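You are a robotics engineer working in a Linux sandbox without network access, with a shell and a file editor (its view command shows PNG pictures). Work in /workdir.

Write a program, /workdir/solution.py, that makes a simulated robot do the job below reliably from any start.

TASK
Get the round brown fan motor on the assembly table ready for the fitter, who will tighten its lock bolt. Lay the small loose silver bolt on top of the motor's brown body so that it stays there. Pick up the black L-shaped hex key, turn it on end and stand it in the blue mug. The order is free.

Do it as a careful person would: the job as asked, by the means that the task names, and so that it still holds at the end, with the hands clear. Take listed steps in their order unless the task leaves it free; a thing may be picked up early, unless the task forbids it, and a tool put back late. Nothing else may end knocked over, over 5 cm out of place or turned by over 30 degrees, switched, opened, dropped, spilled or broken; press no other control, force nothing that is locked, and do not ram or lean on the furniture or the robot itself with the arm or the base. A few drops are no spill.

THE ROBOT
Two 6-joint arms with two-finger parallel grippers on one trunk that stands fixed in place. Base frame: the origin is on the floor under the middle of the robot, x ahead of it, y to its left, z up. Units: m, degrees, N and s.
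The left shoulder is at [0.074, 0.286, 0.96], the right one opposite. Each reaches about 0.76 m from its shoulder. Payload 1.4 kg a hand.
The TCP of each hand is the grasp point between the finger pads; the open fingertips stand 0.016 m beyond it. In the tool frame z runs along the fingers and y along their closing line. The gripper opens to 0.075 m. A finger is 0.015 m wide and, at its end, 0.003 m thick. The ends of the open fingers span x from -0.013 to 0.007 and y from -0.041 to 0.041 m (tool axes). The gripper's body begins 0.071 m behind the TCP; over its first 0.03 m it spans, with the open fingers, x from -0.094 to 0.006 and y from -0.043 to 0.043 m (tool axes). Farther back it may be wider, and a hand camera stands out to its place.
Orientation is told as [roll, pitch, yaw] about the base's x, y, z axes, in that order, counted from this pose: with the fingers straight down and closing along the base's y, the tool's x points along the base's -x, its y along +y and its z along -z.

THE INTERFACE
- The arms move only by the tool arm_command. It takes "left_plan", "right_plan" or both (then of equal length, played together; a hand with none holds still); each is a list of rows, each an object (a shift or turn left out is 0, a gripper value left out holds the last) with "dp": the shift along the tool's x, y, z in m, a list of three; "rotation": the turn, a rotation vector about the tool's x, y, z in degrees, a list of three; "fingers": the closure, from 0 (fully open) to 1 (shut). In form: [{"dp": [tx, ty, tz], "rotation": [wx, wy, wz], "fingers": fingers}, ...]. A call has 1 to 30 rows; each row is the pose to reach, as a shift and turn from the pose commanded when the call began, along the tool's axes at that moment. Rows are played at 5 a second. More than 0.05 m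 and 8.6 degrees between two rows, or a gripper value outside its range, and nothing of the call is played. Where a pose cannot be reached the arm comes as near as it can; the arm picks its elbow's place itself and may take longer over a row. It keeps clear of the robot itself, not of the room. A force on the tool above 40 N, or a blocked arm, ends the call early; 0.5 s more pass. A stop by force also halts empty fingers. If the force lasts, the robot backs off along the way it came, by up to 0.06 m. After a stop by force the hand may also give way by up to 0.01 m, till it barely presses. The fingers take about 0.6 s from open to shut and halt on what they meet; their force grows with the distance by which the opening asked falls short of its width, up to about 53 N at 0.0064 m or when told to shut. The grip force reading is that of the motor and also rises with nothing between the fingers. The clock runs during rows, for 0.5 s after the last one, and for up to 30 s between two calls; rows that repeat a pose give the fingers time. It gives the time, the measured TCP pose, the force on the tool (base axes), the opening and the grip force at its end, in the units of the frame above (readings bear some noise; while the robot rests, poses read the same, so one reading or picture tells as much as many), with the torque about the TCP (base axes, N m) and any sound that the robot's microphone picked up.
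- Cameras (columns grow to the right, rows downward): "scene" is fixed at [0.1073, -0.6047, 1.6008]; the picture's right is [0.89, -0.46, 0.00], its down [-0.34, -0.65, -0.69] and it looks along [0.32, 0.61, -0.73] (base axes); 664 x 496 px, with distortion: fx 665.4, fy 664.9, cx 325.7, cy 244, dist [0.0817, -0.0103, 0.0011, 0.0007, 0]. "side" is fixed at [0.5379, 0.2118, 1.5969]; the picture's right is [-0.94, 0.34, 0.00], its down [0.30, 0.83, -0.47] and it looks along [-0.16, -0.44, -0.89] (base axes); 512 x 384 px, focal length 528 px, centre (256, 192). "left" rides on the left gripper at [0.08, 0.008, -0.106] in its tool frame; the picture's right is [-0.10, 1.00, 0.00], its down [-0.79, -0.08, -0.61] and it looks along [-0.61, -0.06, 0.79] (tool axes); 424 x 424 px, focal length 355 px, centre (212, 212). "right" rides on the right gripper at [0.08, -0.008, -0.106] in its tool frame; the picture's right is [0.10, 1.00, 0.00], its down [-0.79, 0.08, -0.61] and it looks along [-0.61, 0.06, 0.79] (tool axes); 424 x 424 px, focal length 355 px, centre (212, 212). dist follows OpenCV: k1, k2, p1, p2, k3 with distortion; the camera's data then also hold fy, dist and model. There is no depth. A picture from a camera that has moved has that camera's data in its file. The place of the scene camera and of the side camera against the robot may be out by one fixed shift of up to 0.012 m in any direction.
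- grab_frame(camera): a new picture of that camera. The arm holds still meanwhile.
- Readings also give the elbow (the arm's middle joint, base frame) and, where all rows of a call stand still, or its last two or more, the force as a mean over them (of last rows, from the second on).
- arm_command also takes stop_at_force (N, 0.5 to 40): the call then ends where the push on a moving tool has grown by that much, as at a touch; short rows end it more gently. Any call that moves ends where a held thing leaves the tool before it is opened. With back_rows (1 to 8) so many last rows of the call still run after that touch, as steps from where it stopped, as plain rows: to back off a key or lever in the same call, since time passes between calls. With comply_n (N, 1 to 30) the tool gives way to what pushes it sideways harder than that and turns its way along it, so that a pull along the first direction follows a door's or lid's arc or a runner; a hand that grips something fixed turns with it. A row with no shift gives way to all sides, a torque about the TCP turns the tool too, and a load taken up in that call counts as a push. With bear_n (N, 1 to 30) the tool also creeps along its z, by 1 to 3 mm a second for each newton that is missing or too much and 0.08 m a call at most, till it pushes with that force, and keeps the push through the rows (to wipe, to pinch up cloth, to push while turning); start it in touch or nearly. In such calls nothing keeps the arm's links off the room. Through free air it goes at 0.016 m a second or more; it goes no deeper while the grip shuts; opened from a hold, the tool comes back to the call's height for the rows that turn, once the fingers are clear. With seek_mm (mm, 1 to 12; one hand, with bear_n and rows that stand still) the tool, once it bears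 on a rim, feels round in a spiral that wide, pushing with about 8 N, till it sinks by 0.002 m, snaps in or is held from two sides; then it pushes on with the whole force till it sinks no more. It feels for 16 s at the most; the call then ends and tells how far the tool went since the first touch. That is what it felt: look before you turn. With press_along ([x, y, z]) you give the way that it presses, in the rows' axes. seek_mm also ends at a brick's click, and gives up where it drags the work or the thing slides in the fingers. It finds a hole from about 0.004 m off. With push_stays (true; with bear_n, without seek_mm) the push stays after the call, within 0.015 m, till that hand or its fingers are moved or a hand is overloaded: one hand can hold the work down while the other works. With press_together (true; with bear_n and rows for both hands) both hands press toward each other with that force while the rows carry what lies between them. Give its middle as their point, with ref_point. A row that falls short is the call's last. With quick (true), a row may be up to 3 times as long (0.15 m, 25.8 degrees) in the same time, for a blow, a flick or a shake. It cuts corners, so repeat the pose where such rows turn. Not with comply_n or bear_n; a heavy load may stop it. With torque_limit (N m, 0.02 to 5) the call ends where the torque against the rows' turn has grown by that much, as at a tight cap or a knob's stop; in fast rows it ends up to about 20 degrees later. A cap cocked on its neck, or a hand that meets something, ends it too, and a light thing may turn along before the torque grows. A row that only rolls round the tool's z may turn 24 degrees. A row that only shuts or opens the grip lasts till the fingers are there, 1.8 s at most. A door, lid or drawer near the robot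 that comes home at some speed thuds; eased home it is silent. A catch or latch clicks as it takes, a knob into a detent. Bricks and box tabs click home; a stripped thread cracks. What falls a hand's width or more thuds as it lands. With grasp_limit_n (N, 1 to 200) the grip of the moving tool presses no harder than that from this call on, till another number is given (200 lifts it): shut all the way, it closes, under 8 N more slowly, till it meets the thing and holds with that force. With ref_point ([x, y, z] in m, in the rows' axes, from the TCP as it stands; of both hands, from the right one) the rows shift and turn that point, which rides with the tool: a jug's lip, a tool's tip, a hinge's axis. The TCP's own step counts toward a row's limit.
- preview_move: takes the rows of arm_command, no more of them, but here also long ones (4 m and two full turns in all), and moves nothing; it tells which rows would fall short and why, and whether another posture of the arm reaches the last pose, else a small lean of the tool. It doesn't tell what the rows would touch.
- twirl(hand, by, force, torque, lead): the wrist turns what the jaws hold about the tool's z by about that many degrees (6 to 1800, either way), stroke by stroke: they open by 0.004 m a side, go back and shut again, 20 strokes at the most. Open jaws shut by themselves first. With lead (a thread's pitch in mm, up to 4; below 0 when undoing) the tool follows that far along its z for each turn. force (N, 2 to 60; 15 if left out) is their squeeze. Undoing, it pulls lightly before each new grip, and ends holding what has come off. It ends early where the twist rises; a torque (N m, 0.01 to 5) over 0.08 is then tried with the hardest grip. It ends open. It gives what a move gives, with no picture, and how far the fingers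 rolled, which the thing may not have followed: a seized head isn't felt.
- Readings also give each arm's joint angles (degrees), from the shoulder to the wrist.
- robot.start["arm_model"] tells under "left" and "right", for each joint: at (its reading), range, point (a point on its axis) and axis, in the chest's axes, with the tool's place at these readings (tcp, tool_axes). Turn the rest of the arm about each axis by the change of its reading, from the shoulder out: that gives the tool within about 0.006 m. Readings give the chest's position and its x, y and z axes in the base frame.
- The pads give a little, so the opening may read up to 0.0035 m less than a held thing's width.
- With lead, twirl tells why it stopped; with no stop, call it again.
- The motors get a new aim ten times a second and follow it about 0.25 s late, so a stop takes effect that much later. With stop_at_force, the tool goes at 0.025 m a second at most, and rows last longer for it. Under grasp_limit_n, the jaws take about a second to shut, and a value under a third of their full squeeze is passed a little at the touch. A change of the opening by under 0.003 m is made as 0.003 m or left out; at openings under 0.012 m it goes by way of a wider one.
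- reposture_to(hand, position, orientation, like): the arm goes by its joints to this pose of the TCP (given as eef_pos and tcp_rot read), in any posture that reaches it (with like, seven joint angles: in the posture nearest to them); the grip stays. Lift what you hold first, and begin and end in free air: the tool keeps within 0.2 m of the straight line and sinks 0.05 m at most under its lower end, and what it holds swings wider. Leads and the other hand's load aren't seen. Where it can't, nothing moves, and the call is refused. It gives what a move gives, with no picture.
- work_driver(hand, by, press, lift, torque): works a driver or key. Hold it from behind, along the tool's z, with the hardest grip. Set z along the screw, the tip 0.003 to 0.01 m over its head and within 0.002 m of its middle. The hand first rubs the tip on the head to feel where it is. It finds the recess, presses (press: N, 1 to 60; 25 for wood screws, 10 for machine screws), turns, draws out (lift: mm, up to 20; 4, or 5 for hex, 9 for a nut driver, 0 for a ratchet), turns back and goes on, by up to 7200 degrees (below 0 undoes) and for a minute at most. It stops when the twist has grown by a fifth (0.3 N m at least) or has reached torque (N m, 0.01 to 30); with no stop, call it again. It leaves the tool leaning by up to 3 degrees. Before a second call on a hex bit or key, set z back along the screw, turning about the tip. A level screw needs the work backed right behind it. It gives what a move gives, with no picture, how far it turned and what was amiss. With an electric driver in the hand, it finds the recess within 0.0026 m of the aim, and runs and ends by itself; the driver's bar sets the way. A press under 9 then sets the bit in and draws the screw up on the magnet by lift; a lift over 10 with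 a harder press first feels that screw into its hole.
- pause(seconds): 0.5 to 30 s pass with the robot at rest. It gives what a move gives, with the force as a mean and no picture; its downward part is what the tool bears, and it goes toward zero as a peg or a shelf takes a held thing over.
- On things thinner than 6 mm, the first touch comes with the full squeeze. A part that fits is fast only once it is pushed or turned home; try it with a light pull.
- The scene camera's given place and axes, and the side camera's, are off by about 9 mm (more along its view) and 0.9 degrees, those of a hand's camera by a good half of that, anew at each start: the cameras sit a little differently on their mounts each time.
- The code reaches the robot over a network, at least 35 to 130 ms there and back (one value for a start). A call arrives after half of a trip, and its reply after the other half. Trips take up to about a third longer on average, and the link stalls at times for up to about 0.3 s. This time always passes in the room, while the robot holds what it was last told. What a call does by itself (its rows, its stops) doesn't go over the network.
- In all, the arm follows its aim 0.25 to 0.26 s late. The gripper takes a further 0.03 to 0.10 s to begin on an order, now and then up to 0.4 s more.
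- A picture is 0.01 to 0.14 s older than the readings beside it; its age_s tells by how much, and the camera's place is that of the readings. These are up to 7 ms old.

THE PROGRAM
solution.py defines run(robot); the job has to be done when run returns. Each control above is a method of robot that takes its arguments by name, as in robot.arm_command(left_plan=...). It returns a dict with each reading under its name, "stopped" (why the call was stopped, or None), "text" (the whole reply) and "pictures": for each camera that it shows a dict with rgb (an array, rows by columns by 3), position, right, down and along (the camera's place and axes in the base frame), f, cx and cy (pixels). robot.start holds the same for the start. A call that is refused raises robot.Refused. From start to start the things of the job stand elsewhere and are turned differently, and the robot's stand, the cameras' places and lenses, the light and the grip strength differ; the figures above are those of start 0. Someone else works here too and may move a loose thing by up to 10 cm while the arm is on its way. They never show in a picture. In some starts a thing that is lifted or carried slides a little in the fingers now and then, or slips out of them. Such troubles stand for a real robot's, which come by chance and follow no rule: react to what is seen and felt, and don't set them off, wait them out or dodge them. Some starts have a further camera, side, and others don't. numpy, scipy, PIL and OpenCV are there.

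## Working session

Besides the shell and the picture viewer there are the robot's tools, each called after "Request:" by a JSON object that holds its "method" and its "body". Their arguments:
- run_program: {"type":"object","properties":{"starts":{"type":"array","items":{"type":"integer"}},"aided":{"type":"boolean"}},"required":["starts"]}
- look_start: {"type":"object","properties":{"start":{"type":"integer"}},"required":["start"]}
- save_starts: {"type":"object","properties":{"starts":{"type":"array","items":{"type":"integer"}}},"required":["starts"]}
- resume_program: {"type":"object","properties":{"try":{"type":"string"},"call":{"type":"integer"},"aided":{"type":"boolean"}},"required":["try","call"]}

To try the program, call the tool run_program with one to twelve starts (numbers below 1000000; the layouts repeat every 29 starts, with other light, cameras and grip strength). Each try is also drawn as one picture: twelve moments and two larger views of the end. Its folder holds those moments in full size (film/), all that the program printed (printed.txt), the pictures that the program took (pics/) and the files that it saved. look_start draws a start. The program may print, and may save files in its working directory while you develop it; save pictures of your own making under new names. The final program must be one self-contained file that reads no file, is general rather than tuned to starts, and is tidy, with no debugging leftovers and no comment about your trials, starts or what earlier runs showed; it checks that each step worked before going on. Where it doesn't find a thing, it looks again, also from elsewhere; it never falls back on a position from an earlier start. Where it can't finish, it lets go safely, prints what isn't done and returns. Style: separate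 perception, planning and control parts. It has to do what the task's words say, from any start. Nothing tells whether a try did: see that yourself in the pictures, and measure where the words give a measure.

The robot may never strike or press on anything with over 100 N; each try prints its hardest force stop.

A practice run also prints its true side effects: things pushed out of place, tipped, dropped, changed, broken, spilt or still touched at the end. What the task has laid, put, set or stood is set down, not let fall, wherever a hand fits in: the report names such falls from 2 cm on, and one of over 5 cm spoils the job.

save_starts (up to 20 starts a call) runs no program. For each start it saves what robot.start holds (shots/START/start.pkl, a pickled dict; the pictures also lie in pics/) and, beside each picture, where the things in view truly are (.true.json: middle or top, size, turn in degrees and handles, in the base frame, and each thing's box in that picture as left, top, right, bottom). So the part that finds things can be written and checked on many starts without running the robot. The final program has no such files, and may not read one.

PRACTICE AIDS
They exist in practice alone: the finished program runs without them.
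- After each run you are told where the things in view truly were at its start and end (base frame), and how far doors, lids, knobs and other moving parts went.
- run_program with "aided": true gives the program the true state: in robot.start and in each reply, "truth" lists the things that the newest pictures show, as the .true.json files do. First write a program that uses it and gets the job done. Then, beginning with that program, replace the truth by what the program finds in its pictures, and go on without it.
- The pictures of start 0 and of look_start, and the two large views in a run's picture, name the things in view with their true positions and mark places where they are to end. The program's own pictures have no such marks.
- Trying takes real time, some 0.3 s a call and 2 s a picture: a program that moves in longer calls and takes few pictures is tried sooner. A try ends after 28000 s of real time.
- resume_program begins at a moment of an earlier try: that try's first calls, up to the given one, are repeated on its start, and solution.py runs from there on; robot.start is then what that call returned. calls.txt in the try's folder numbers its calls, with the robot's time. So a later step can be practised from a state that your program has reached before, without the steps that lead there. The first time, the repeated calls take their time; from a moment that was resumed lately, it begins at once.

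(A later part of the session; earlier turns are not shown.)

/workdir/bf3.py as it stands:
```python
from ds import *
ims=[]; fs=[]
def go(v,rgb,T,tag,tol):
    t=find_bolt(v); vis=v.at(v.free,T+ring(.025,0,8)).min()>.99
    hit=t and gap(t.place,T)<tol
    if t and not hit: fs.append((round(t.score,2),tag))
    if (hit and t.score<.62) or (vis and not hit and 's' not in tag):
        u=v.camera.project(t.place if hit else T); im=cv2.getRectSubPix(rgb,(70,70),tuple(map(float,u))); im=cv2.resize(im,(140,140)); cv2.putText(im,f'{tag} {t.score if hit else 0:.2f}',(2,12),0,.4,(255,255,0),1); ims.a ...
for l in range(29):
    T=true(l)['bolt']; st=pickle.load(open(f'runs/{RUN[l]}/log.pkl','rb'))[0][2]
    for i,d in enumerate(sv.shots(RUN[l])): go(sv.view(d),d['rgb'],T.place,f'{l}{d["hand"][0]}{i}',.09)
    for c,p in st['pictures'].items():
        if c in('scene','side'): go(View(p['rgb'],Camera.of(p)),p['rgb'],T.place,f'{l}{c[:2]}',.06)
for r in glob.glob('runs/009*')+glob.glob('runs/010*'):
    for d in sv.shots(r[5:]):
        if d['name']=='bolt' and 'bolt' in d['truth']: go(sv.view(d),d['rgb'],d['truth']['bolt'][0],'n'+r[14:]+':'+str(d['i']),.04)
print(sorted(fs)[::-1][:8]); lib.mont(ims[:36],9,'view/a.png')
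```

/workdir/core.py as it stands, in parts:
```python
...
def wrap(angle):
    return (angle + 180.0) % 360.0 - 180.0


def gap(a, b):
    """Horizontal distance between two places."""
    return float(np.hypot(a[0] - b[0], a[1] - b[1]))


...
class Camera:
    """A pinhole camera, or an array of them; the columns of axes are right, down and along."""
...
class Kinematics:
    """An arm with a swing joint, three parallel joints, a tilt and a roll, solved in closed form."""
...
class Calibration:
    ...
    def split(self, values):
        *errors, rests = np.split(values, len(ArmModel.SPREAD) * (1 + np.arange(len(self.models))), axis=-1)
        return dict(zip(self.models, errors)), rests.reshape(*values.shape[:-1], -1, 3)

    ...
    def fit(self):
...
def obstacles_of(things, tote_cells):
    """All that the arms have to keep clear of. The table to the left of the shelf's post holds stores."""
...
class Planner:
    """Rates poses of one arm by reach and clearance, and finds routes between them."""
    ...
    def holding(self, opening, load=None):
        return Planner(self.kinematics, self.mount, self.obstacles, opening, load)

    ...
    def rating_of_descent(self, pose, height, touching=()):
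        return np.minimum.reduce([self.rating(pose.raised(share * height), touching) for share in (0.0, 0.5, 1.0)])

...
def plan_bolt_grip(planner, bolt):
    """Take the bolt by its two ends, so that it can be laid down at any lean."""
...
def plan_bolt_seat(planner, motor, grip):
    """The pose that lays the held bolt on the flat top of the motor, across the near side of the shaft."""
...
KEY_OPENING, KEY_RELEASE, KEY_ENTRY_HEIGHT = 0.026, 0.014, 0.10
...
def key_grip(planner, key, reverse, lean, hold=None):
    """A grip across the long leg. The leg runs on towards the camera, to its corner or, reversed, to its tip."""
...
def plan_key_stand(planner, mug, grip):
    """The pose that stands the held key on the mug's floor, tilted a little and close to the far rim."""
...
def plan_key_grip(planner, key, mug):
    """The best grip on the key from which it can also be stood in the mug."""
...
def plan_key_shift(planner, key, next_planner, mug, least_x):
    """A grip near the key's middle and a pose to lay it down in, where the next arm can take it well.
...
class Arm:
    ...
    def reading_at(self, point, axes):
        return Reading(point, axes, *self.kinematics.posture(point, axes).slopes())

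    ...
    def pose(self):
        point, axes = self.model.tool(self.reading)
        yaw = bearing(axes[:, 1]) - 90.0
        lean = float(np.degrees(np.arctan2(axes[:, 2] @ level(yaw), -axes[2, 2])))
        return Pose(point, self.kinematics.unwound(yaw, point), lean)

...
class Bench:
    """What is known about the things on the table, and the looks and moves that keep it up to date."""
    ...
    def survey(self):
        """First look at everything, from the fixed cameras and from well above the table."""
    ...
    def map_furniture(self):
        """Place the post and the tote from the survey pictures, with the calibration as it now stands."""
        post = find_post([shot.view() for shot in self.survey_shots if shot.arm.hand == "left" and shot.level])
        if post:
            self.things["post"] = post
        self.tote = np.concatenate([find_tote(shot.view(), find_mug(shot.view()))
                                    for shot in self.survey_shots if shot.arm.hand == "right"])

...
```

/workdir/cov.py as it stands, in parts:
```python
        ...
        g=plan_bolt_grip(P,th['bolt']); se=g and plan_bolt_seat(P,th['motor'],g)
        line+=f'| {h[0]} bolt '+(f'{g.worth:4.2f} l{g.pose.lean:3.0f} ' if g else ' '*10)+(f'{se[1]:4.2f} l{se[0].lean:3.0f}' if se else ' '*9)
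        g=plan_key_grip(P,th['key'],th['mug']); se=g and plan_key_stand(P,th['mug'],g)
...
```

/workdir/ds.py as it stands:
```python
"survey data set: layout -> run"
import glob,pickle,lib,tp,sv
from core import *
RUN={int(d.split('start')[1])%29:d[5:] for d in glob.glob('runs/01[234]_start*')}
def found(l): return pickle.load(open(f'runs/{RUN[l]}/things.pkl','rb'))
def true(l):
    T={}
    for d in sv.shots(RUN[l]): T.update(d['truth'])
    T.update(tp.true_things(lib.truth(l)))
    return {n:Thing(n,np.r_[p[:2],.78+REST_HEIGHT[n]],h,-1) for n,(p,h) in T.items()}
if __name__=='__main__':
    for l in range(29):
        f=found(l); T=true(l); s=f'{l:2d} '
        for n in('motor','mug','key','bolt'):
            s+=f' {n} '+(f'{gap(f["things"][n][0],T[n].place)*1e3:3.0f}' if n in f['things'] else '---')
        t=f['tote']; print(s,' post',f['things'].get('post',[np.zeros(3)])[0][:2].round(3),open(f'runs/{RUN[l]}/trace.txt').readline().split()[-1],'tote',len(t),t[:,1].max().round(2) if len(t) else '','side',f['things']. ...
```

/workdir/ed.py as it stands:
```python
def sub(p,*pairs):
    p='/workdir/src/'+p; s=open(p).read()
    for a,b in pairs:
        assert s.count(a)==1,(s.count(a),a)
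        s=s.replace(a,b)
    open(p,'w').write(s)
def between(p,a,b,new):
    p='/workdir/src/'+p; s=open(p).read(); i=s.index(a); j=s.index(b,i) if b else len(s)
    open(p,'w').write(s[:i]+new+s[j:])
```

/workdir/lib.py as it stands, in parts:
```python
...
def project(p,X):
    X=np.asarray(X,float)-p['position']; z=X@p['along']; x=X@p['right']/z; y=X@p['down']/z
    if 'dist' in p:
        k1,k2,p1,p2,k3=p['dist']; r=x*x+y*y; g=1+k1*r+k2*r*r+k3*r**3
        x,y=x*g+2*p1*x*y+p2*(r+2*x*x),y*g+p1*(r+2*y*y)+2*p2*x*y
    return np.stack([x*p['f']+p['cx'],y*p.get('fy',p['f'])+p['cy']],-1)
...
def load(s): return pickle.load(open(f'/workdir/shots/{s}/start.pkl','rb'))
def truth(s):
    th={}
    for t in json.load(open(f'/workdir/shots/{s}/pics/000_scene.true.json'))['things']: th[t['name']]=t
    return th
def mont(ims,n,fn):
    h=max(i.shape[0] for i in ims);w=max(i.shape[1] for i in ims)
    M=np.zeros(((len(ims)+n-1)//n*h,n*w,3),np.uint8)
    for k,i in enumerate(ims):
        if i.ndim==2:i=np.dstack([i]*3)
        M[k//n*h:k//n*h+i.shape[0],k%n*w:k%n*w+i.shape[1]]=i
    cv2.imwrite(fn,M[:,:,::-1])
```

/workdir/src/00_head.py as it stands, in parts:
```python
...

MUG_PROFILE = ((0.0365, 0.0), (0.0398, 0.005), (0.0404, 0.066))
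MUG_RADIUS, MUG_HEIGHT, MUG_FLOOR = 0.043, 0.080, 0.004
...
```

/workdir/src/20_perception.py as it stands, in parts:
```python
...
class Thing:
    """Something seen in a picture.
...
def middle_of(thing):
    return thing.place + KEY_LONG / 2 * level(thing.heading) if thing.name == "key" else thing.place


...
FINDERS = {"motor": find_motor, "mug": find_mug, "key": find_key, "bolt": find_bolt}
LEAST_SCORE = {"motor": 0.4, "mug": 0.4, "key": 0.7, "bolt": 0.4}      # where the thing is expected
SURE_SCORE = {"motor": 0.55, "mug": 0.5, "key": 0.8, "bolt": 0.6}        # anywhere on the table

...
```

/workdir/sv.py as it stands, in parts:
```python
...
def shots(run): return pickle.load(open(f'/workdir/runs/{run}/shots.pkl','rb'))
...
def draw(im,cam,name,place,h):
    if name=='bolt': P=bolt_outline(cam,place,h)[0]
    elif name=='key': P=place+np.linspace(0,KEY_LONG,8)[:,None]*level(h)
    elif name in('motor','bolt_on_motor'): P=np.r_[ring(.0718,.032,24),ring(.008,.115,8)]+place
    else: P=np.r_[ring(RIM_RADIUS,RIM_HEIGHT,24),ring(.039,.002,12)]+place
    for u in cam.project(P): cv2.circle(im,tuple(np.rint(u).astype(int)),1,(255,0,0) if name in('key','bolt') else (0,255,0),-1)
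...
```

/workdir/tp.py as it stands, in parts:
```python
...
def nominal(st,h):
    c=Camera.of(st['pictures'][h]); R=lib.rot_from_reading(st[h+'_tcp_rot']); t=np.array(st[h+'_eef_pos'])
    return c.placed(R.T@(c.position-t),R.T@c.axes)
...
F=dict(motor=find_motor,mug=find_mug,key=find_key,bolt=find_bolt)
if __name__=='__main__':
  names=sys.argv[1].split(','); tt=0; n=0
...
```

View /workdir/view/a.png

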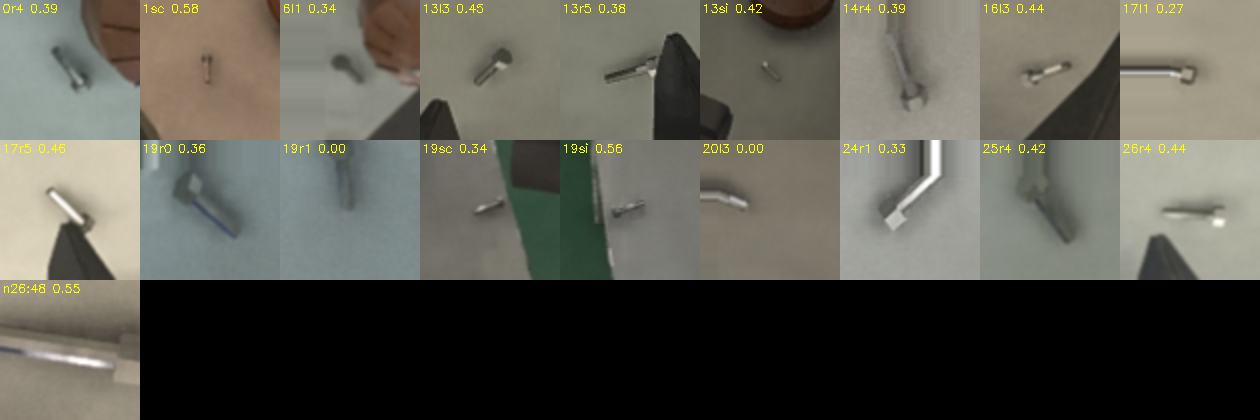

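```bash
cd /workdir && cat > e.py <<'E'
from ed import *
sub('20_perception.py',('"key": 0.7, "bolt": 0.4}','"key": 0.7, "bolt": 0.5}'),('"key": 0.8, "bolt": 0.6}','"key": 0.8, "bolt": 0.65}'))
sub('00_head.py',('((0.0365, 0.0), (0.0398, 0.005), (0.0404, 0.066))','((0.0366, 0.0), (0.0399, 0.004), (0.0402, 0.067))'))
E
python3 e.py && python3 build.py dev
cat > cov2.py <<'E'
from ds import *
import time,sys
from tp import nominal
def world(l):
    th=true(l); f=found(l); th['post']=Thing('post',f['things']['post'][0]); return th,f['tote']
def planners(l,th,tote):
    st=lib.load(l); ob=obstacles_of(th,tote)
    return {h:Planner(Kinematics(st,h),nominal(st,h),ob,.075) for h in('left','right')}
if __name__=='__main__':
  for l in map(int,sys.argv[1:] or range(29)):
    th,tote=world(l); PP=planners(l,th,tote); t0=time.time()
    line=f"{l:2d} key {th['key'].place[:2].round(2)} h{wrap(th['key'].heading):4.0f} mug {th['mug'].place[:2].round(2)} post {th['post'].place[:2].round(2)} "; best=-9
    for h,P in PP.items():
        g=plan_bolt_grip(P,th['bolt']); se=g and plan_bolt_seat(P,th['motor'],g)
        line+=f'| {h[0]} b'+(f'{g.worth:4.1f} ' if g else ' '*5)+(f'{se[1]:4.1f}' if se else ' '*4)
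        g=plan_key_grip(P,th['key'],th['mug']); se=g and plan_key_stand(P,th['mug'],g)
        line+=' k'+(f'{g.worth:5.2f} r{int(g.reverse)} {g.pose.lean:3.0f}>{se[0].lean:3.0f} ' if g else ' '*17)
        if g: best=max(best,g.worth)
    if best<.3:
        lx=min(middle_of(th[n])[0] for n in('key','bolt','motor','mug'))+.02
        for a in PP:
            for b in PP:
                s=plan_key_shift(PP[a],th['key'],PP[b],th['mug'],lx)
                if s: line+=f' S{a[0]}{b[0]} {s[0].worth:.2f}'
    print(line.replace('  ',' ') if 0 else line)
E
python3 cov2.py
```

```text
 0 key [ 0.37 -0.04] h  -1 mug [ 0.61 -0.02] post [0.59 0.26] | l b          k-0.43 r0  12> 80 | r b 0.6  1.0 k 0.48 r0   4> 72 
 1 key [ 0.37 -0.  ] h  95 mug [ 0.57 -0.01] post [0.52 0.26] | l b 0.7  0.8 k 0.81 r1  -8> 68 | r b 1.0  1.0 k 0.57 r0   4> 72 
 2 key [0.41 0.25] h 158 mug [0.55 0.15] post [0.58 0.31] | l b          k 0.51 r1  -4> 68 | r b 1.0  1.0 k                 
 3 key [0.44 0.18] h-172 mug [0.47 0.06] post [0.58 0.22] | l b          k 0.19 r1   4> 72 | r b 0.8  1.0 k                 
 4 key [ 0.43 -0.08] h 142 mug [0.57 0.12] post [0.57 0.27] | l b          k                 | r b 1.0  1.0 k 1.14 r0 -12> 68 
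 5 key [ 0.41 -0.06] h  90 mug [0.65 0.13] post [0.66 0.31] | l b          k 0.19 r1   4> 72 | r b 1.0  1.0 k 0.64 r0   0> 76 
 6 key [0.37 0.27] h -66 mug [0.56 0.23] post [0.65 0.32] | l b          k 1.14 r0 -12> 68 | r b 0.8  1.0 k                 
 7 key [0.42 0.01] h  88 mug [0.54 0.18] post [0.63 0.22] | l b          k 0.69 r1  -4> 68 | r b 1.0  1.0 k                 
 8 key [0.34 0.01] h  -5 mug [0.58 0.12] post [0.6  0.26] | l b          k 0.81 r0   0> 70 | r b 1.0  1.0 k 0.81 r0   0> 70 
 9 key [ 0.4  -0.04] h-167 mug [0.56 0.09] post [0.57 0.27] | l b          k 1.14 r0 -12> 68 | r b 1.0  1.0 k 0.81 r1  -8> 68 
10 key [ 0.43 -0.02] h 174 mug [0.64 0.08] post [0.63 0.27] | l b          k 0.19 r1   4> 72 | r b 1.0  1.0 k 0.69 r1  -4> 68 
11 key [ 0.32 -0.02] h -52 mug [0.49 0.15] post [0.58 0.22] | l b          k 0.23 r0   8> 76 | r b 1.0  1.0 k 1.14 r0 -12> 68 
12 key [ 0.35 -0.05] h 111 mug [ 0.51 -0.01] post [0.54 0.22] | l b          k 0.69 r1  -4> 68 | r b 1.0  1.0 k 1.14 r0 -12> 68 
13 key [0.36 0.17] h  26 mug [0.54 0.2 ] post [0.56 0.26] | l b          k                 | r b 0.8  1.0 k                  Sll 0.29 Slr 0.48 Srl 0.36 Srr 0.37
14 key [0.37 0.21] h   5 mug [0.56 0.15] post [0.53 0.27] | l b          k                 | r b 1.0  1.0 k                  Sll 0.53 Slr 0.37
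15 key [ 0.38 -0.04] h -92 mug [0.39 0.09] post [0.52 0.27] | l b          k                 | r b 1.0  1.0 k 0.97 r0 -20> 60 
16 key [0.54 0.12] h-157 mug [0.67 0.18] post [0.65 0.27] | l b          k-0.23 r1   8> 76 | r b 0.9  0.9 k                  Sll 0.86
17 key [0.41 0.11] h -35 mug [0.59 0.18] post [0.58 0.28] | l b 0.8  1.0 k 0.17 r0   8> 76 | r b 1.0  0.9 k                  Sll 0.39 Slr 0.27
18 key [0.33 0.2 ] h 119 mug [0.47 0.18] post [0.56 0.26] | l b 1.0  1.0 k 0.19 r1   4> 72 | r b 1.0  1.0 k                  Sll 0.81 Slr 0.67
19 key [0.47 0.19] h -89 mug [0.58 0.22] post [0.62 0.27] | l b 0.6  0.9 k 0.32 r0  -8> 72 | r b 1.0  0.9 k                 
20 key [0.39 0.09] h-139 mug [0.6  0.15] post [0.57 0.2 ] | l b          k                 | r b 1.0  1.0 k                 
21 key [0.31 0.34] h -63 mug [0.45 0.19] post [0.49 0.31] | l b          k                 | r b 1.0  1.0 k                 
22 key [0.46 0.09] h 123 mug [0.54 0.25] post [0.58 0.27] | l b          k                 | r b 0.8  1.0 k                 
23 key [0.35 0.09] h  96 mug [0.54 0.14] post [0.52 0.26] | l b          k 1.02 r0 -12> 68 | r b 1.0  1.0 k                 
24 key [0.29 0.27] h -21 mug [0.54 0.19] post [0.54 0.24] | l b 1.0  1.0 k                 | r b 1.0  1.0 k                 
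25 key [0.58 0.12] h-122 mug [0.66 0.1 ] post [0.64 0.23] | l b 0.6  0.1 k                 | r b 1.0  0.9 k                 
26 key [0.51 0.19] h -94 mug [0.66 0.24] post [0.6  0.32] | l b          k 0.73 r0  -4> 72 | r b 1.0  0.9 k                 
27 key [0.35 0.14] h  99 mug [0.53 0.2 ] post [0.58 0.26] | l b          k 0.74 r1  -8> 70 | r b 1.0  1.0 k                 
28 key [ 0.44 -0.04] h 103 mug [0.43 0.17] post [0.58 0.32] | l b          k-0.23 r1   8> 76 | r b 1.0  1.0 k 0.88 r1 -12> 68 
```

```bash
cd /workdir && cat > v1.py <<'E'
from cov2 import *
ims=[]
for l in map(int,sys.argv[1:]):
    th,tote=world(l); S=[d for d in sv.shots(RUN[l]) if d['hand']=='left']
    for d in (S[0],S[1],S[2]):
        im=d['rgb'].copy(); cam=Camera(*d['cam'])
        for h in np.arange(0,.25,.02):
            for u in cam.project(th['post'].place+np.array([[a,b,h] for a in(-.018,.018) for b in(-.018,.018)])): cv2.circle(im,tuple(np.rint(u).astype(int)),1,(255,0,0),-1)
        sv.draw(im,cam,'mug',th['mug'].place,0); sv.draw(im,cam,'key',th['key'].place,th['key'].heading)
        im=cv2.resize(im[::-1,::-1],(300,300),interpolation=cv2.INTER_AREA); cv2.putText(im,str(l),(3,14),0,.5,(255,255,0),1); ims.append(im)
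lib.mont(ims,6,'view/a.png')
E
python3 v1.py 20 21 22 24 25 13; cat lib.py | head -60; ls shots/20 shots/20/pics; python3 -c "
import lib
for t in lib.truth(20): print(t)"
```

```text
import numpy as np, cv2, pickle, json, os
from scipy.spatial.transform import Rotation as Rot
R0=np.diag([-1.,1.,-1.])
def rot_from_reading(rpy): return Rot.from_euler('xyz',rpy,degrees=True).as_matrix()@R0
def reading_from_rot(R): return Rot.from_matrix(R@R0.T).as_euler('xyz',degrees=True)
def rv(axis,deg): 
    a=np.asarray(axis,float); return Rot.from_rotvec(a/np.linalg.norm(a)*np.radians(deg)).as_matrix()
def tool_rot(yaw,lean=0.,roll=0.):
    "lean>0: fingers point away from the camera side (forward at yaw 0)"
    return rv([0,0,1],yaw)@rv([0,1,0],-lean)@rv([1,0,0],roll)@R0
class Kin:
    def __init__(s,start,hand):
        m=start['arm_model'][hand]; s.idx=[0,1,3,4,5,6]
        c=np.array(start['chest position'])
        s.at=np.array(m['at'])[s.idx]; s.rng=np.array(m['range'])[s.idx]
        s.pt=np.array(m['point'])[s.idx]+c; s.ax=np.array(m['axis'])[s.idx]; s.ax/=np.linalg.norm(s.ax,axis=1)[:,None]
        s.tcp=np.array(m['tcp'])+c; s.R=Rot.from_matrix(np.array(m['tool_axes']).T).as_matrix()
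    def fk(s,q):
        R=np.eye(3);t=np.zeros(3);P=[];A=[]
        for i in range(6):
            P.append(R@s.pt[i]+t);A.append(R@s.ax[i])
            Ri=cv2.Rodrigues(s.ax[i]*np.radians(q[i]-s.at[i]))[0]
            t=t+R@(s.pt[i]-Ri@s.pt[i]);R=R@Ri
        return R@s.tcp+t,R@s.R,np.array(P),np.array(A)
    def ik(s,p,R,q0,it=60,lim=True):
        q=np.array(q0,float)
        for k in range(it):
            pp,RR,P,A=s.fk(q)
            e=np.r_[p-pp,0.2*cv2.Rodrigues(R@RR.T)[0].ravel()]
            if np.linalg.norm(e)<2e-4: break
            J=np.r_[np.cross(A,pp-P).T,0.2*A.T]
            dq=np.degrees(J.T@np.linalg.solve(J@J.T+1e-4*np.eye(6),e))
            q=q+dq*min(1,20/np.abs(dq).max())
            if lim:q=np.clip(q,s.rng[:,0],s.rng[:,1])
        return q,np.linalg.norm(e)
    def margin(s,q): return np.minimum(q-s.rng[:,0],s.rng[:,1]-q).min()
def project(p,X):
    X=np.asarray(X,float)-p['position']; z=X@p['along']; x=X@p['right']/z; y=X@p['down']/z
    if 'dist' in p:
        k1,k2,p1,p2,k3=p['dist']; r=x*x+y*y; g=1+k1*r+k2*r*r+k3*r**3
        x,y=x*g+2*p1*x*y+p2*(r+2*x*x),y*g+p1*(r+2*y*y)+2*p2*x*y
    return np.stack([x*p['f']+p['cx'],y*p.get('fy',p['f'])+p['cy']],-1)
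def ray(p,uv):
    uv=np.asarray(uv,float)
    K=np.array([[p['f'],0,p['cx']],[0,p.get('fy',p['f']),p['cy']],[0,0,1]])
    n=cv2.undistortPoints(uv.reshape(-1,1,2),K,np.asarray(p.get('dist',np.zeros(5)),float)).reshape(uv.shape)
    return n[...,:1]*p['right']+n[...,1:]*p['down']+p['along']
def on_plane(p,uv,z):
    d=ray(p,uv); return p['position']+d*((z-p['position'][2])/d[...,2:])
def load(s): return pickle.load(open(f'/workdir/shots/{s}/start.pkl','rb'))
def truth(s):
    th={}
    for t in json.load(open(f'/workdir/shots/{s}/pics/000_scene.true.json'))['things']: th[t['name']]=t
    return th
def mont(ims,n,fn):
    h=max(i.shape[0] for i in ims);w=max(i.shape[1] for i in ims)
    M=np.zeros(((len(ims)+n-1)//n*h,n*w,3),np.uint8)
    for k,i in enumerate(ims):
        if i.ndim==2:i=np.dstack([i]*3)
        M[k//n*h:k//n*h+i.shape[0],k%n*w:k%n*w+i.shape[1]]=i
shots/20:
pics
start.pkl

shots/20/pics:
000_left.json
000_left.png
000_left.true.json
000_right.json
000_right.png
000_right.true.json
000_scene.json
000_scene.png
000_scene.true.json
000_side.json
000_side.png
000_side.true.json
mounting bolt
fan motor
hex key
enamel mug
parts tote
```

View /workdir/view/a.png

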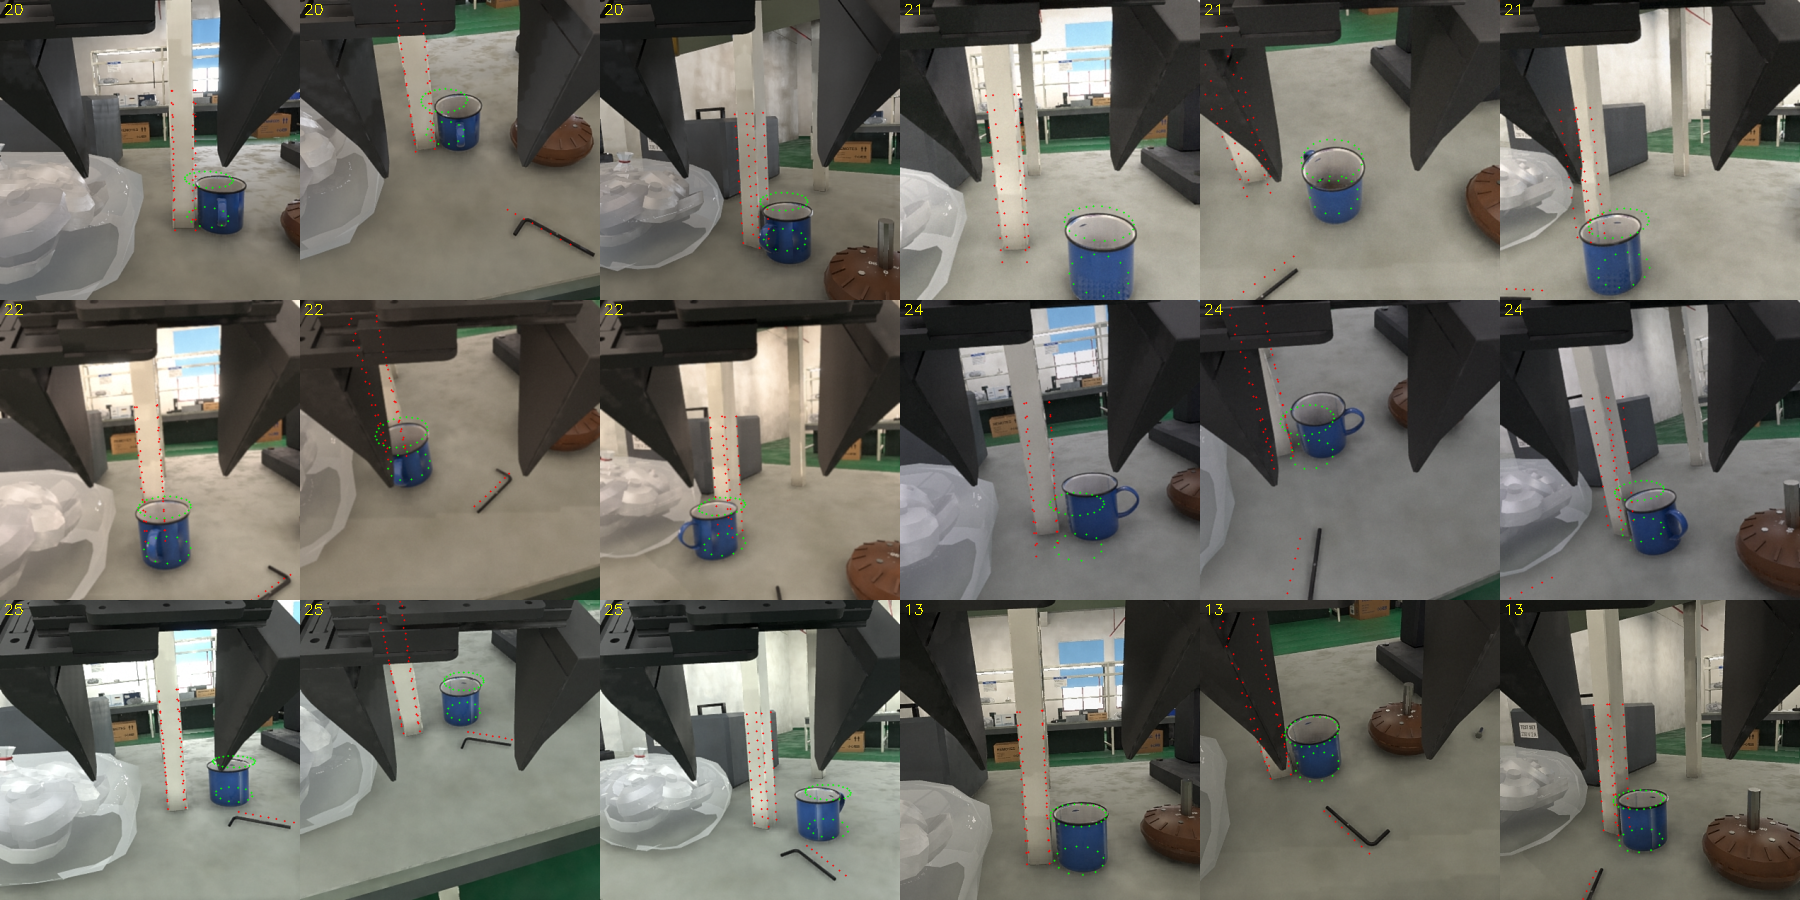

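```bash
cd /workdir && cat > replay.py <<'E'
"offline replay of the survey; post.pkl = post/tote with the calibration pinned to the truth"
from ds import *
import core,types,sys
from multiprocessing import Pool
def bench_of(l):
    st=pickle.load(open(f'runs/{RUN[l]}/log.pkl','rb'))[0][2]
    b=Bench(types.SimpleNamespace(start=st)); S=sv.shots(RUN[l]); b.travel=lambda *a:None; b.park=lambda *a:None
    for h,arm in b.arms.items():
        it=iter([d for d in S if d['hand']==h])
        def pic(arm=arm,it=it): d=next(it); return d['rgb'],arm.reading_at(*d['read'])
        arm.picture=pic
    return b
def go(l):
    b=bench_of(l); b.survey(); T=true(l); est={n:t.place for n,t in b.things.items()}; ps=b.things.get('post')
    c=b.calibration; res=c.residuals
    def pinned(values):
        _,r=c.split(values)
        return np.concatenate([res(values)]+[(r[:,i,:2]-T[n].place[:2])/.0005 for n,i in c.last_rest.items()],1)
    mis=c.misfit; c.residuals=pinned; c.fit(); c.fit(); b.map_furniture(); P=b.things['post'].place
    e=lambda n,t:(np.round((est[n]-t)[:2]*1e3).astype(int) if n in est else None)
    print(l,'mis',round(mis),round(c.misfit),'n',len(c.rests),len(c.sightings),*[f'{n} {e(n,T[n].place)}' for n in('motor','mug','key','bolt')],'post',e('post',P),f'{ps.score if ps else 0:.2f}>{b.things["post"].score:.2f}',P[:2].round(3),'mug-post',round(gap(P,T['mug'].place),3),flush=True)
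    return P,b.tote
if __name__=='__main__':
    with Pool(2) as p: R=p.map(go,range(29),1)
    pickle.dump(R,open('post.pkl','wb'))
E
export OMP_NUM_THREADS=1 OPENBLAS_NUM_THREADS=1; time python3 replay.py | sort -n | sed 's/  */ /g; s/\[ /[/g'
```

```text
0 mis 11 12 n 3 6 motor [4 -4] mug [4 -4] key [6 -3] bolt [5 -5] post [4 0] 0.84>0.84 [0.604 0.264] mug-post 0.288
1 mis 24 35 n 3 5 motor [-5 1] mug [-21 -2] key [-16 -4] bolt [-3 1] post [-16 -12] 0.76>0.70 [0.552 0.28 ] mug-post 0.292
2 mis 6 10 n 3 9 motor [6 0] mug [8 2] key [3 -1] bolt [3 0] post [0 4] 0.85>0.84 [0.604 0.316] mug-post 0.174
3 mis 11 191 n 5 9 motor [5 4] mug [5 4] key [3 2] bolt [6 1] post [4 4] 0.81>0.81 [0.596 0.216] mug-post 0.198
4 mis 13 15 n 3 9 motor [2 1] mug [-2 4] key [0 0] bolt [5 -5] post [-4 4] 0.80>0.80 [0.6 0.268] mug-post 0.152
5 mis 8 14 n 5 7 motor [7 -5] mug [10 -7] key [5 -9] bolt [-36 -2] post [8 -4] 0.86>0.85 [0.652 0.316] mug-post 0.185
6 mis 10 14 n 3 8 motor [12 7] mug [7 8] key [6 3] bolt [64 25] post [8 12] 0.79>0.79 [0.66 0.32] mug-post 0.131
7 mis 8 12 n 3 9 motor [-4 3] mug [-3 4] key [-4 0] bolt [-7 3] post [-8 0] 0.63>0.64 [0.656 0.22 ] mug-post 0.119
8 mis 16 27 n 3 8 motor [3 13] mug [12 -2] key [12 -3] bolt [5 14] post [16 0] 0.84>0.84 [0.596 0.264] mug-post 0.141
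9 mis 10 14 n 3 8 motor [1 -2] mug [-2 -1] key [-5 -4] bolt [-4 2] post [-12 -4] 0.89>0.88 [0.604 0.272] mug-post 0.189
10 mis 19 27 n 3 9 motor [-4 -7] mug [-10 -5] key [-7 -6] bolt [-1 -8] post [-12 -8] 0.85>0.84 [0.66 0.276] mug-post 0.195
11 mis 9 10 n 2 6 motor [7 3] mug [2 3] key [-13 -12] bolt [1 4] post [0 4] 0.77>0.77 [0.6 0.216] mug-post 0.128
12 mis 14 15 n 2 7 motor [1 -3] mug [-3 -1] key [-14 5] bolt [6 -3] post [0 -4] 0.79>0.79 [0.552 0.22 ] mug-post 0.238
13 mis 13 22 n 3 10 motor [10 0] mug [11 -1] key [10 -1] bolt [-3 10] post [44 4] 0.64>0.65 [0.516 0.264] mug-post 0.071
14 mis 9 639 n 5 9 motor [-2 5] mug [-6 6] key [-5 0] bolt [9 -3] post [-8 4] 0.90>0.90 [0.556 0.268] mug-post 0.121
15 mis 12 14 n 3 7 motor [-1 1] mug [-6 1] key [-3 0] bolt [2 0] post [-8 0] 0.83>0.85 [0.552 0.272] mug-post 0.242
16 mis 21 23 n 3 11 motor [-1 -1] mug [1 -3] key [3 -1] bolt [20 20] post [4 0] 0.95>0.95 [0.656 0.272] mug-post 0.097
17 mis 26 38 n 3 10 motor [-9 6] mug [-10 8] key [-13 5] bolt [-7 4] post [-12 4] 0.90>0.89 [0.604 0.272] mug-post 0.097
18 mis 13 34 n 2 8 motor [17 -5] mug [14 -6] key [-9 -12] bolt [12 -2] post [28 0] 0.73>0.76 [0.548 0.264] mug-post 0.116
19 mis 15 21 n 3 12 motor [-8 1] mug [-7 0] key [-8 0] bolt None post [-16 -4] 0.59>0.57 [0.66 0.28] mug-post 0.106
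20 mis 21 32 n 3 8 motor [-14 -1] mug [-10 1] key [-14 -2] bolt [-1 -1] post [-16 -4] 0.87>0.86 [0.604 0.22 ] mug-post 0.071
21 mis 7 8 n 2 7 motor [-5 -3] mug [-5 -3] key [-23 -9] bolt [-4 0] post [-4 -4] 0.64>0.65 [0.52 0.316] mug-post 0.146
22 mis 16 20 n 3 8 motor [0 6] mug [-3 8] key [-6 3] bolt [1 5] post [-8 4] 0.55>0.55 [0.596 0.268] mug-post 0.061
23 mis 13 15 n 3 7 motor [1 -2] mug [-2 -1] key [-2 -2] bolt [3 0] post [-4 0] 0.80>0.81 [0.556 0.268] mug-post 0.131
24 mis 19 24 n 2 6 motor [-11 1] mug [-13 6] key [-6 -37] bolt [-6 -26] post [-16 -4] 0.76>0.73 [0.556 0.28 ] mug-post 0.09
25 mis 26 29 n 3 10 motor [1 5] mug [-11 5] key [-3 7] bolt [0 1] post [-8 4] 0.87>0.87 [0.648 0.22 ] mug-post 0.119
26 mis 16 18 n 3 10 motor [-2 2] mug [4 4] key [-1 2] bolt [2 -3] post [-4 0] 0.91>0.90 [0.608 0.324] mug-post 0.099
27 mis 14 16 n 3 9 motor [-2 -2] mug [-3 -1] key [-3 -2] bolt [4 -8] post [-8 -4] 0.75>0.74 [0.6 0.268] mug-post 0.1
28 mis 13 27 n 3 8 motor [-8 0] mug [-13 -2] key [-11 -3] bolt [-5 0] post [-20 -8] 0.89>0.86 [0.612 0.328] mug-post 0.243
real	1m46.720s
user	3m0.875s
sys	0m6.609s
```

```bash
cd /workdir && python3 - <<'E'
s=open('cov2.py').read()
s=s.replace("th=true(l); f=found(l); th['post']=Thing('post',f['things']['post'][0]); return th,f['tote']","th=true(l); p,t=pickle.load(open('post.pkl','rb'))[l]; p=p.copy(); p[0]=max(p[0],.553); th['post']=Thing('post',p); return th,t")
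open('cov2.py','w').write(s)
E
cat > why.py <<'E'
from cov2 import *
import core
def parts(P,pose,h,touch=()):
    r={}
    for o in [None]+P.obstacles:
        Q=Planner(P.kinematics,P.mount,[o] if o else [],P.opening); v=float(Q.rating_of_descent(pose,h,touch))
        if o is None: base=v; r['self']=round(v,1)
        elif v<base-.01: r[o.name]=round(v,1)
    return r
for l in map(int,sys.argv[1:]):
    th,tote=world(l); PP=planners(l,th,tote); print(l,{n:t.place[:2].round(2).tolist() for n,t in th.items()},round(wrap(th['key'].heading)))
    for h,P in PP.items():
        s=''
        for lean in(-30,-20,-10,0,10):
            st=plan_key_stand(P,th['mug'],key_grip(P,th['key'],False,lean)); s+=f' {lean}:'+(f'{st[1]:.2f}' if st else '-')
        print(' ',h[0],'stand',s)
        for rev in(0,1):
            print('    pick',rev,*[f"{lean}:{parts(P.holding(KEY_OPENING),key_grip(P,th['key'],bool(rev),lean).pose,.04)}".replace("'",'') for lean in(-25,-10,5)])
E
python3 cov2.py 3 13 14 20 21 22 24 25; python3 why.py 20 21 22 24 25
```

```text
 3 key [0.44 0.18] h-172 mug [0.47 0.06] post [0.6  0.22] | l b          k 0.32 r1   0> 68 | r b 0.8  1.0 k                 
13 key [0.36 0.17] h  26 mug [0.54 0.2 ] post [0.55 0.26] | l b          k                 | r b 0.8  1.0 k                  Sll 0.29 Slr 0.48 Srl 0.36 Srr 0.37
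14 key [0.37 0.21] h   5 mug [0.56 0.15] post [0.56 0.27] | l b          k                 | r b 1.0  1.0 k                  Sll 0.63 Slr 0.44
20 key [0.39 0.09] h-139 mug [0.6  0.15] post [0.6  0.22] | l b          k 0.35 r1  -8> 72 | r b 1.0  1.0 k-0.29 r1   8> 76 
21 key [0.31 0.34] h -63 mug [0.45 0.19] post [0.55 0.32] | l b          k                 | r b 1.0  1.0 k                 
22 key [0.46 0.09] h 123 mug [0.54 0.25] post [0.6  0.27] | l b          k-0.10 r1  -4> 76 | r b 0.8  1.0 k                 
24 key [0.29 0.27] h -21 mug [0.54 0.19] post [0.56 0.28] | l b 1.0  1.0 k 0.65 r0   0> 74 | r b 1.0  1.0 k                 
25 key [0.58 0.12] h-122 mug [0.66 0.1 ] post [0.65 0.22] | l b 0.6  0.1 k                 | r b 1.0  0.9 k                 
20 {'bolt': [0.44, -0.22], 'motor': [0.54, -0.01], 'key': [0.39, 0.09], 'mug': [0.6, 0.15], 'post': [0.6, 0.22]} -139
  l stand  -30:- -20:-0.17 -10:- 0:- 10:-0.35
    pick 0 -25:{self: 1.0} -10:{self: 1.0} 5:{self: 1.0}
    pick 1 -25:{self: 1.0, handle: 0.8} -10:{self: 1.0} 5:{self: 1.0}
  r stand  -30:- -20:- -10:- 0:- 10:-
    pick 0 -25:{self: -5.3} -10:{self: -5.3} 5:{self: -5.5}
    pick 1 -25:{self: -2.4} -10:{self: -1.9} 5:{self: -1.2}
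21 {'bolt': [0.39, -0.22], 'motor': [0.35, -0.06], 'key': [0.31, 0.34], 'mug': [0.45, 0.19], 'post': [0.55, 0.32]} -63
  l stand  -30:1.00 -20:1.00 -10:1.00 0:0.73 10:0.13
    pick 0 -25:{self: 1.0, mug: -1.5, handle: -1.8} -10:{self: 1.0, mug: -1.0, handle: -1.2} 5:{self: 1.0, mug: -0.2, handle: -0.6, stores: 0.7}
    pick 1 -25:{self: 1.0, stores: -2.6} -10:{self: 1.0, stores: -2.1} 5:{self: 0.9, stores: -1.2}
  r stand  -30:1.00 -20:1.00 -10:1.00 0:0.73 10:0.13
    pick 0 -25:{self: -1.9} -10:{self: -1.9} 5:{self: -1.9}
    pick 1 -25:{self: -1.9} -10:{self: -1.9, stores: -2.2} 5:{self: -1.9}
22 {'bolt': [0.5, -0.2], 'motor': [0.55, -0.05], 'key': [0.46, 0.09], 'mug': [0.54, 0.25], 'post': [0.6, 0.27]} 123
  l stand  -30:- -20:0.20 -10:0.27 0:0.15 10:-0.12
    pick 0 -25:{self: -2.1} -10:{self: -2.4} 5:{self: -2.9}
    pick 1 -25:{self: -2.3} -10:{self: -0.6} 5:{self: 1.0}
  r stand  -30:- -20:- -10:- 0:0.45 10:0.13
    pick 0 -25:{self: -1.9} -10:{self: -1.9} 5:{self: -1.9}
    pick 1 -25:{self: -1.9} -10:{self: -1.9} 5:{self: -1.9}
24 {'bolt': [0.3, -0.14], 'motor': [0.54, -0.02], 'key': [0.29, 0.27], 'mug': [0.54, 0.19], 'post': [0.56, 0.28]} -21
  l stand  -30:0.58 -20:0.65 -10:0.72 0:0.59 10:0.13
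    pick 0 -25:{self: 0.6, mug: 0.0, handle: -1.1} -10:{self: 1.0, mug: 0.8, handle: -0.2} 5:{self: 1.0, handle: 0.8}
    pick 1 -25:{self: -4.4} -10:{self: -4.8} 5:{self: -5.1}
  r stand  -30:- -20:- -10:0.92 0:0.69 10:0.13
    pick 0 -25:{self: -1.9} -10:{self: -1.9} 5:{self: -1.9}
    pick 1 -25:{self: -1.9} -10:{self: -1.9} 5:{self: -1.9}
25 {'bolt': [0.38, -0.23], 'motor': [0.66, -0.13], 'key': [0.58, 0.12], 'mug': [0.66, 0.1], 'post': [0.65, 0.22]} -122
  l stand  -30:- -20:0.85 -10:0.90 0:0.63 10:0.13
    pick 0 -25:{self: -1.9} -10:{self: -1.9} 5:{self: -1.9}
    pick 1 -25:{self: -1.9, post: -2.4} -10:{self: -1.9} 5:{self: -1.9}
  r stand  -30:- -20:- -10:- 0:0.59 10:0.13
    pick 0 -25:{self: -4.1} -10:{self: -4.1} 5:{self: -4.3}
    pick 1 -25:{self: -2.2, post: -2.9} -10:{self: -1.9, post: -2.1} 5:{self: -1.9}
```

```bash
cd /workdir
cat > mv.py <<'E'
"mv.py runs: when things jumped, with the TCP distances before/after"
import sys,pickle,glob,numpy as np
for r in sorted(sum((glob.glob(f'runs/{a}*') for a in sys.argv[1:]),[])):
    L=pickle.load(open(r+'/log.pkl','rb')); last={}; T=[]; tcp={}
    for i,(n,k,o) in enumerate(L):
        for h in('left','right'):
            if h+'_eef_pos' in o: tcp[h]=np.array(o[h+'_eef_pos']); tcp[h+'w']=o[h+'_gripper_width']
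        T.append((dict(tcp),o.get('time')))
        for t in o.get('truth') or []:
            if 'centre' not in t: continue
            c=np.array(t['centre']); nm=t['name']
            if nm in last and np.linalg.norm(c-last[nm][0])>.012 and abs(c[2]-last[nm][0][2])<.003 and c[2]<.84 and (nm in('fan motor','enamel mug') or c[2]<.79):
                j=last[nm][1]; c0=last[nm][0]
                d=[min(np.linalg.norm(T[q][0][h]-c0) for h in('left','right')) for q in range(i+1)]
                print(r[5:],nm,f'calls {j}-{i}',((c-c0)[:2]*1e3).round(),'yaw',round(t['yaw']-last[nm][2]),'min d before',round(min(d[:j+1]),3),'between',np.round(d[j:],2)[-8:])
            last[nm]=(c,i,t['yaw'])
E
python3 mv.py 00[5-9] 010 01[234] 2>&1 | cut -c1-200
```

```text
009_start2 hex key calls 20-21 [ 68. -28.] yaw 2 min d before 0.08 between [0.08 0.08]
009_start5 hex key calls 20-21 [37. 34.] yaw -3 min d before 0.078 between [0.08 0.05]
009_start5 hex key calls 21-22 [28. 24.] yaw 0 min d before 0.065 between [0.07 0.06]
010_start14 fan motor calls 25-26 [ 48. -74.] yaw 0 min d before 0.307 between [0.53 0.1 ]
010_start3 fan motor calls 24-25 [ 26. -13.] yaw 1 min d before 0.22 between [0.43 0.16]
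010_start3 fan motor calls 25-26 [ 26. -12.] yaw 0 min d before 0.172 between [0.17 0.17]
010_start3 fan motor calls 26-27 [ 27. -13.] yaw 0 min d before 0.191 between [0.19 0.19]
```

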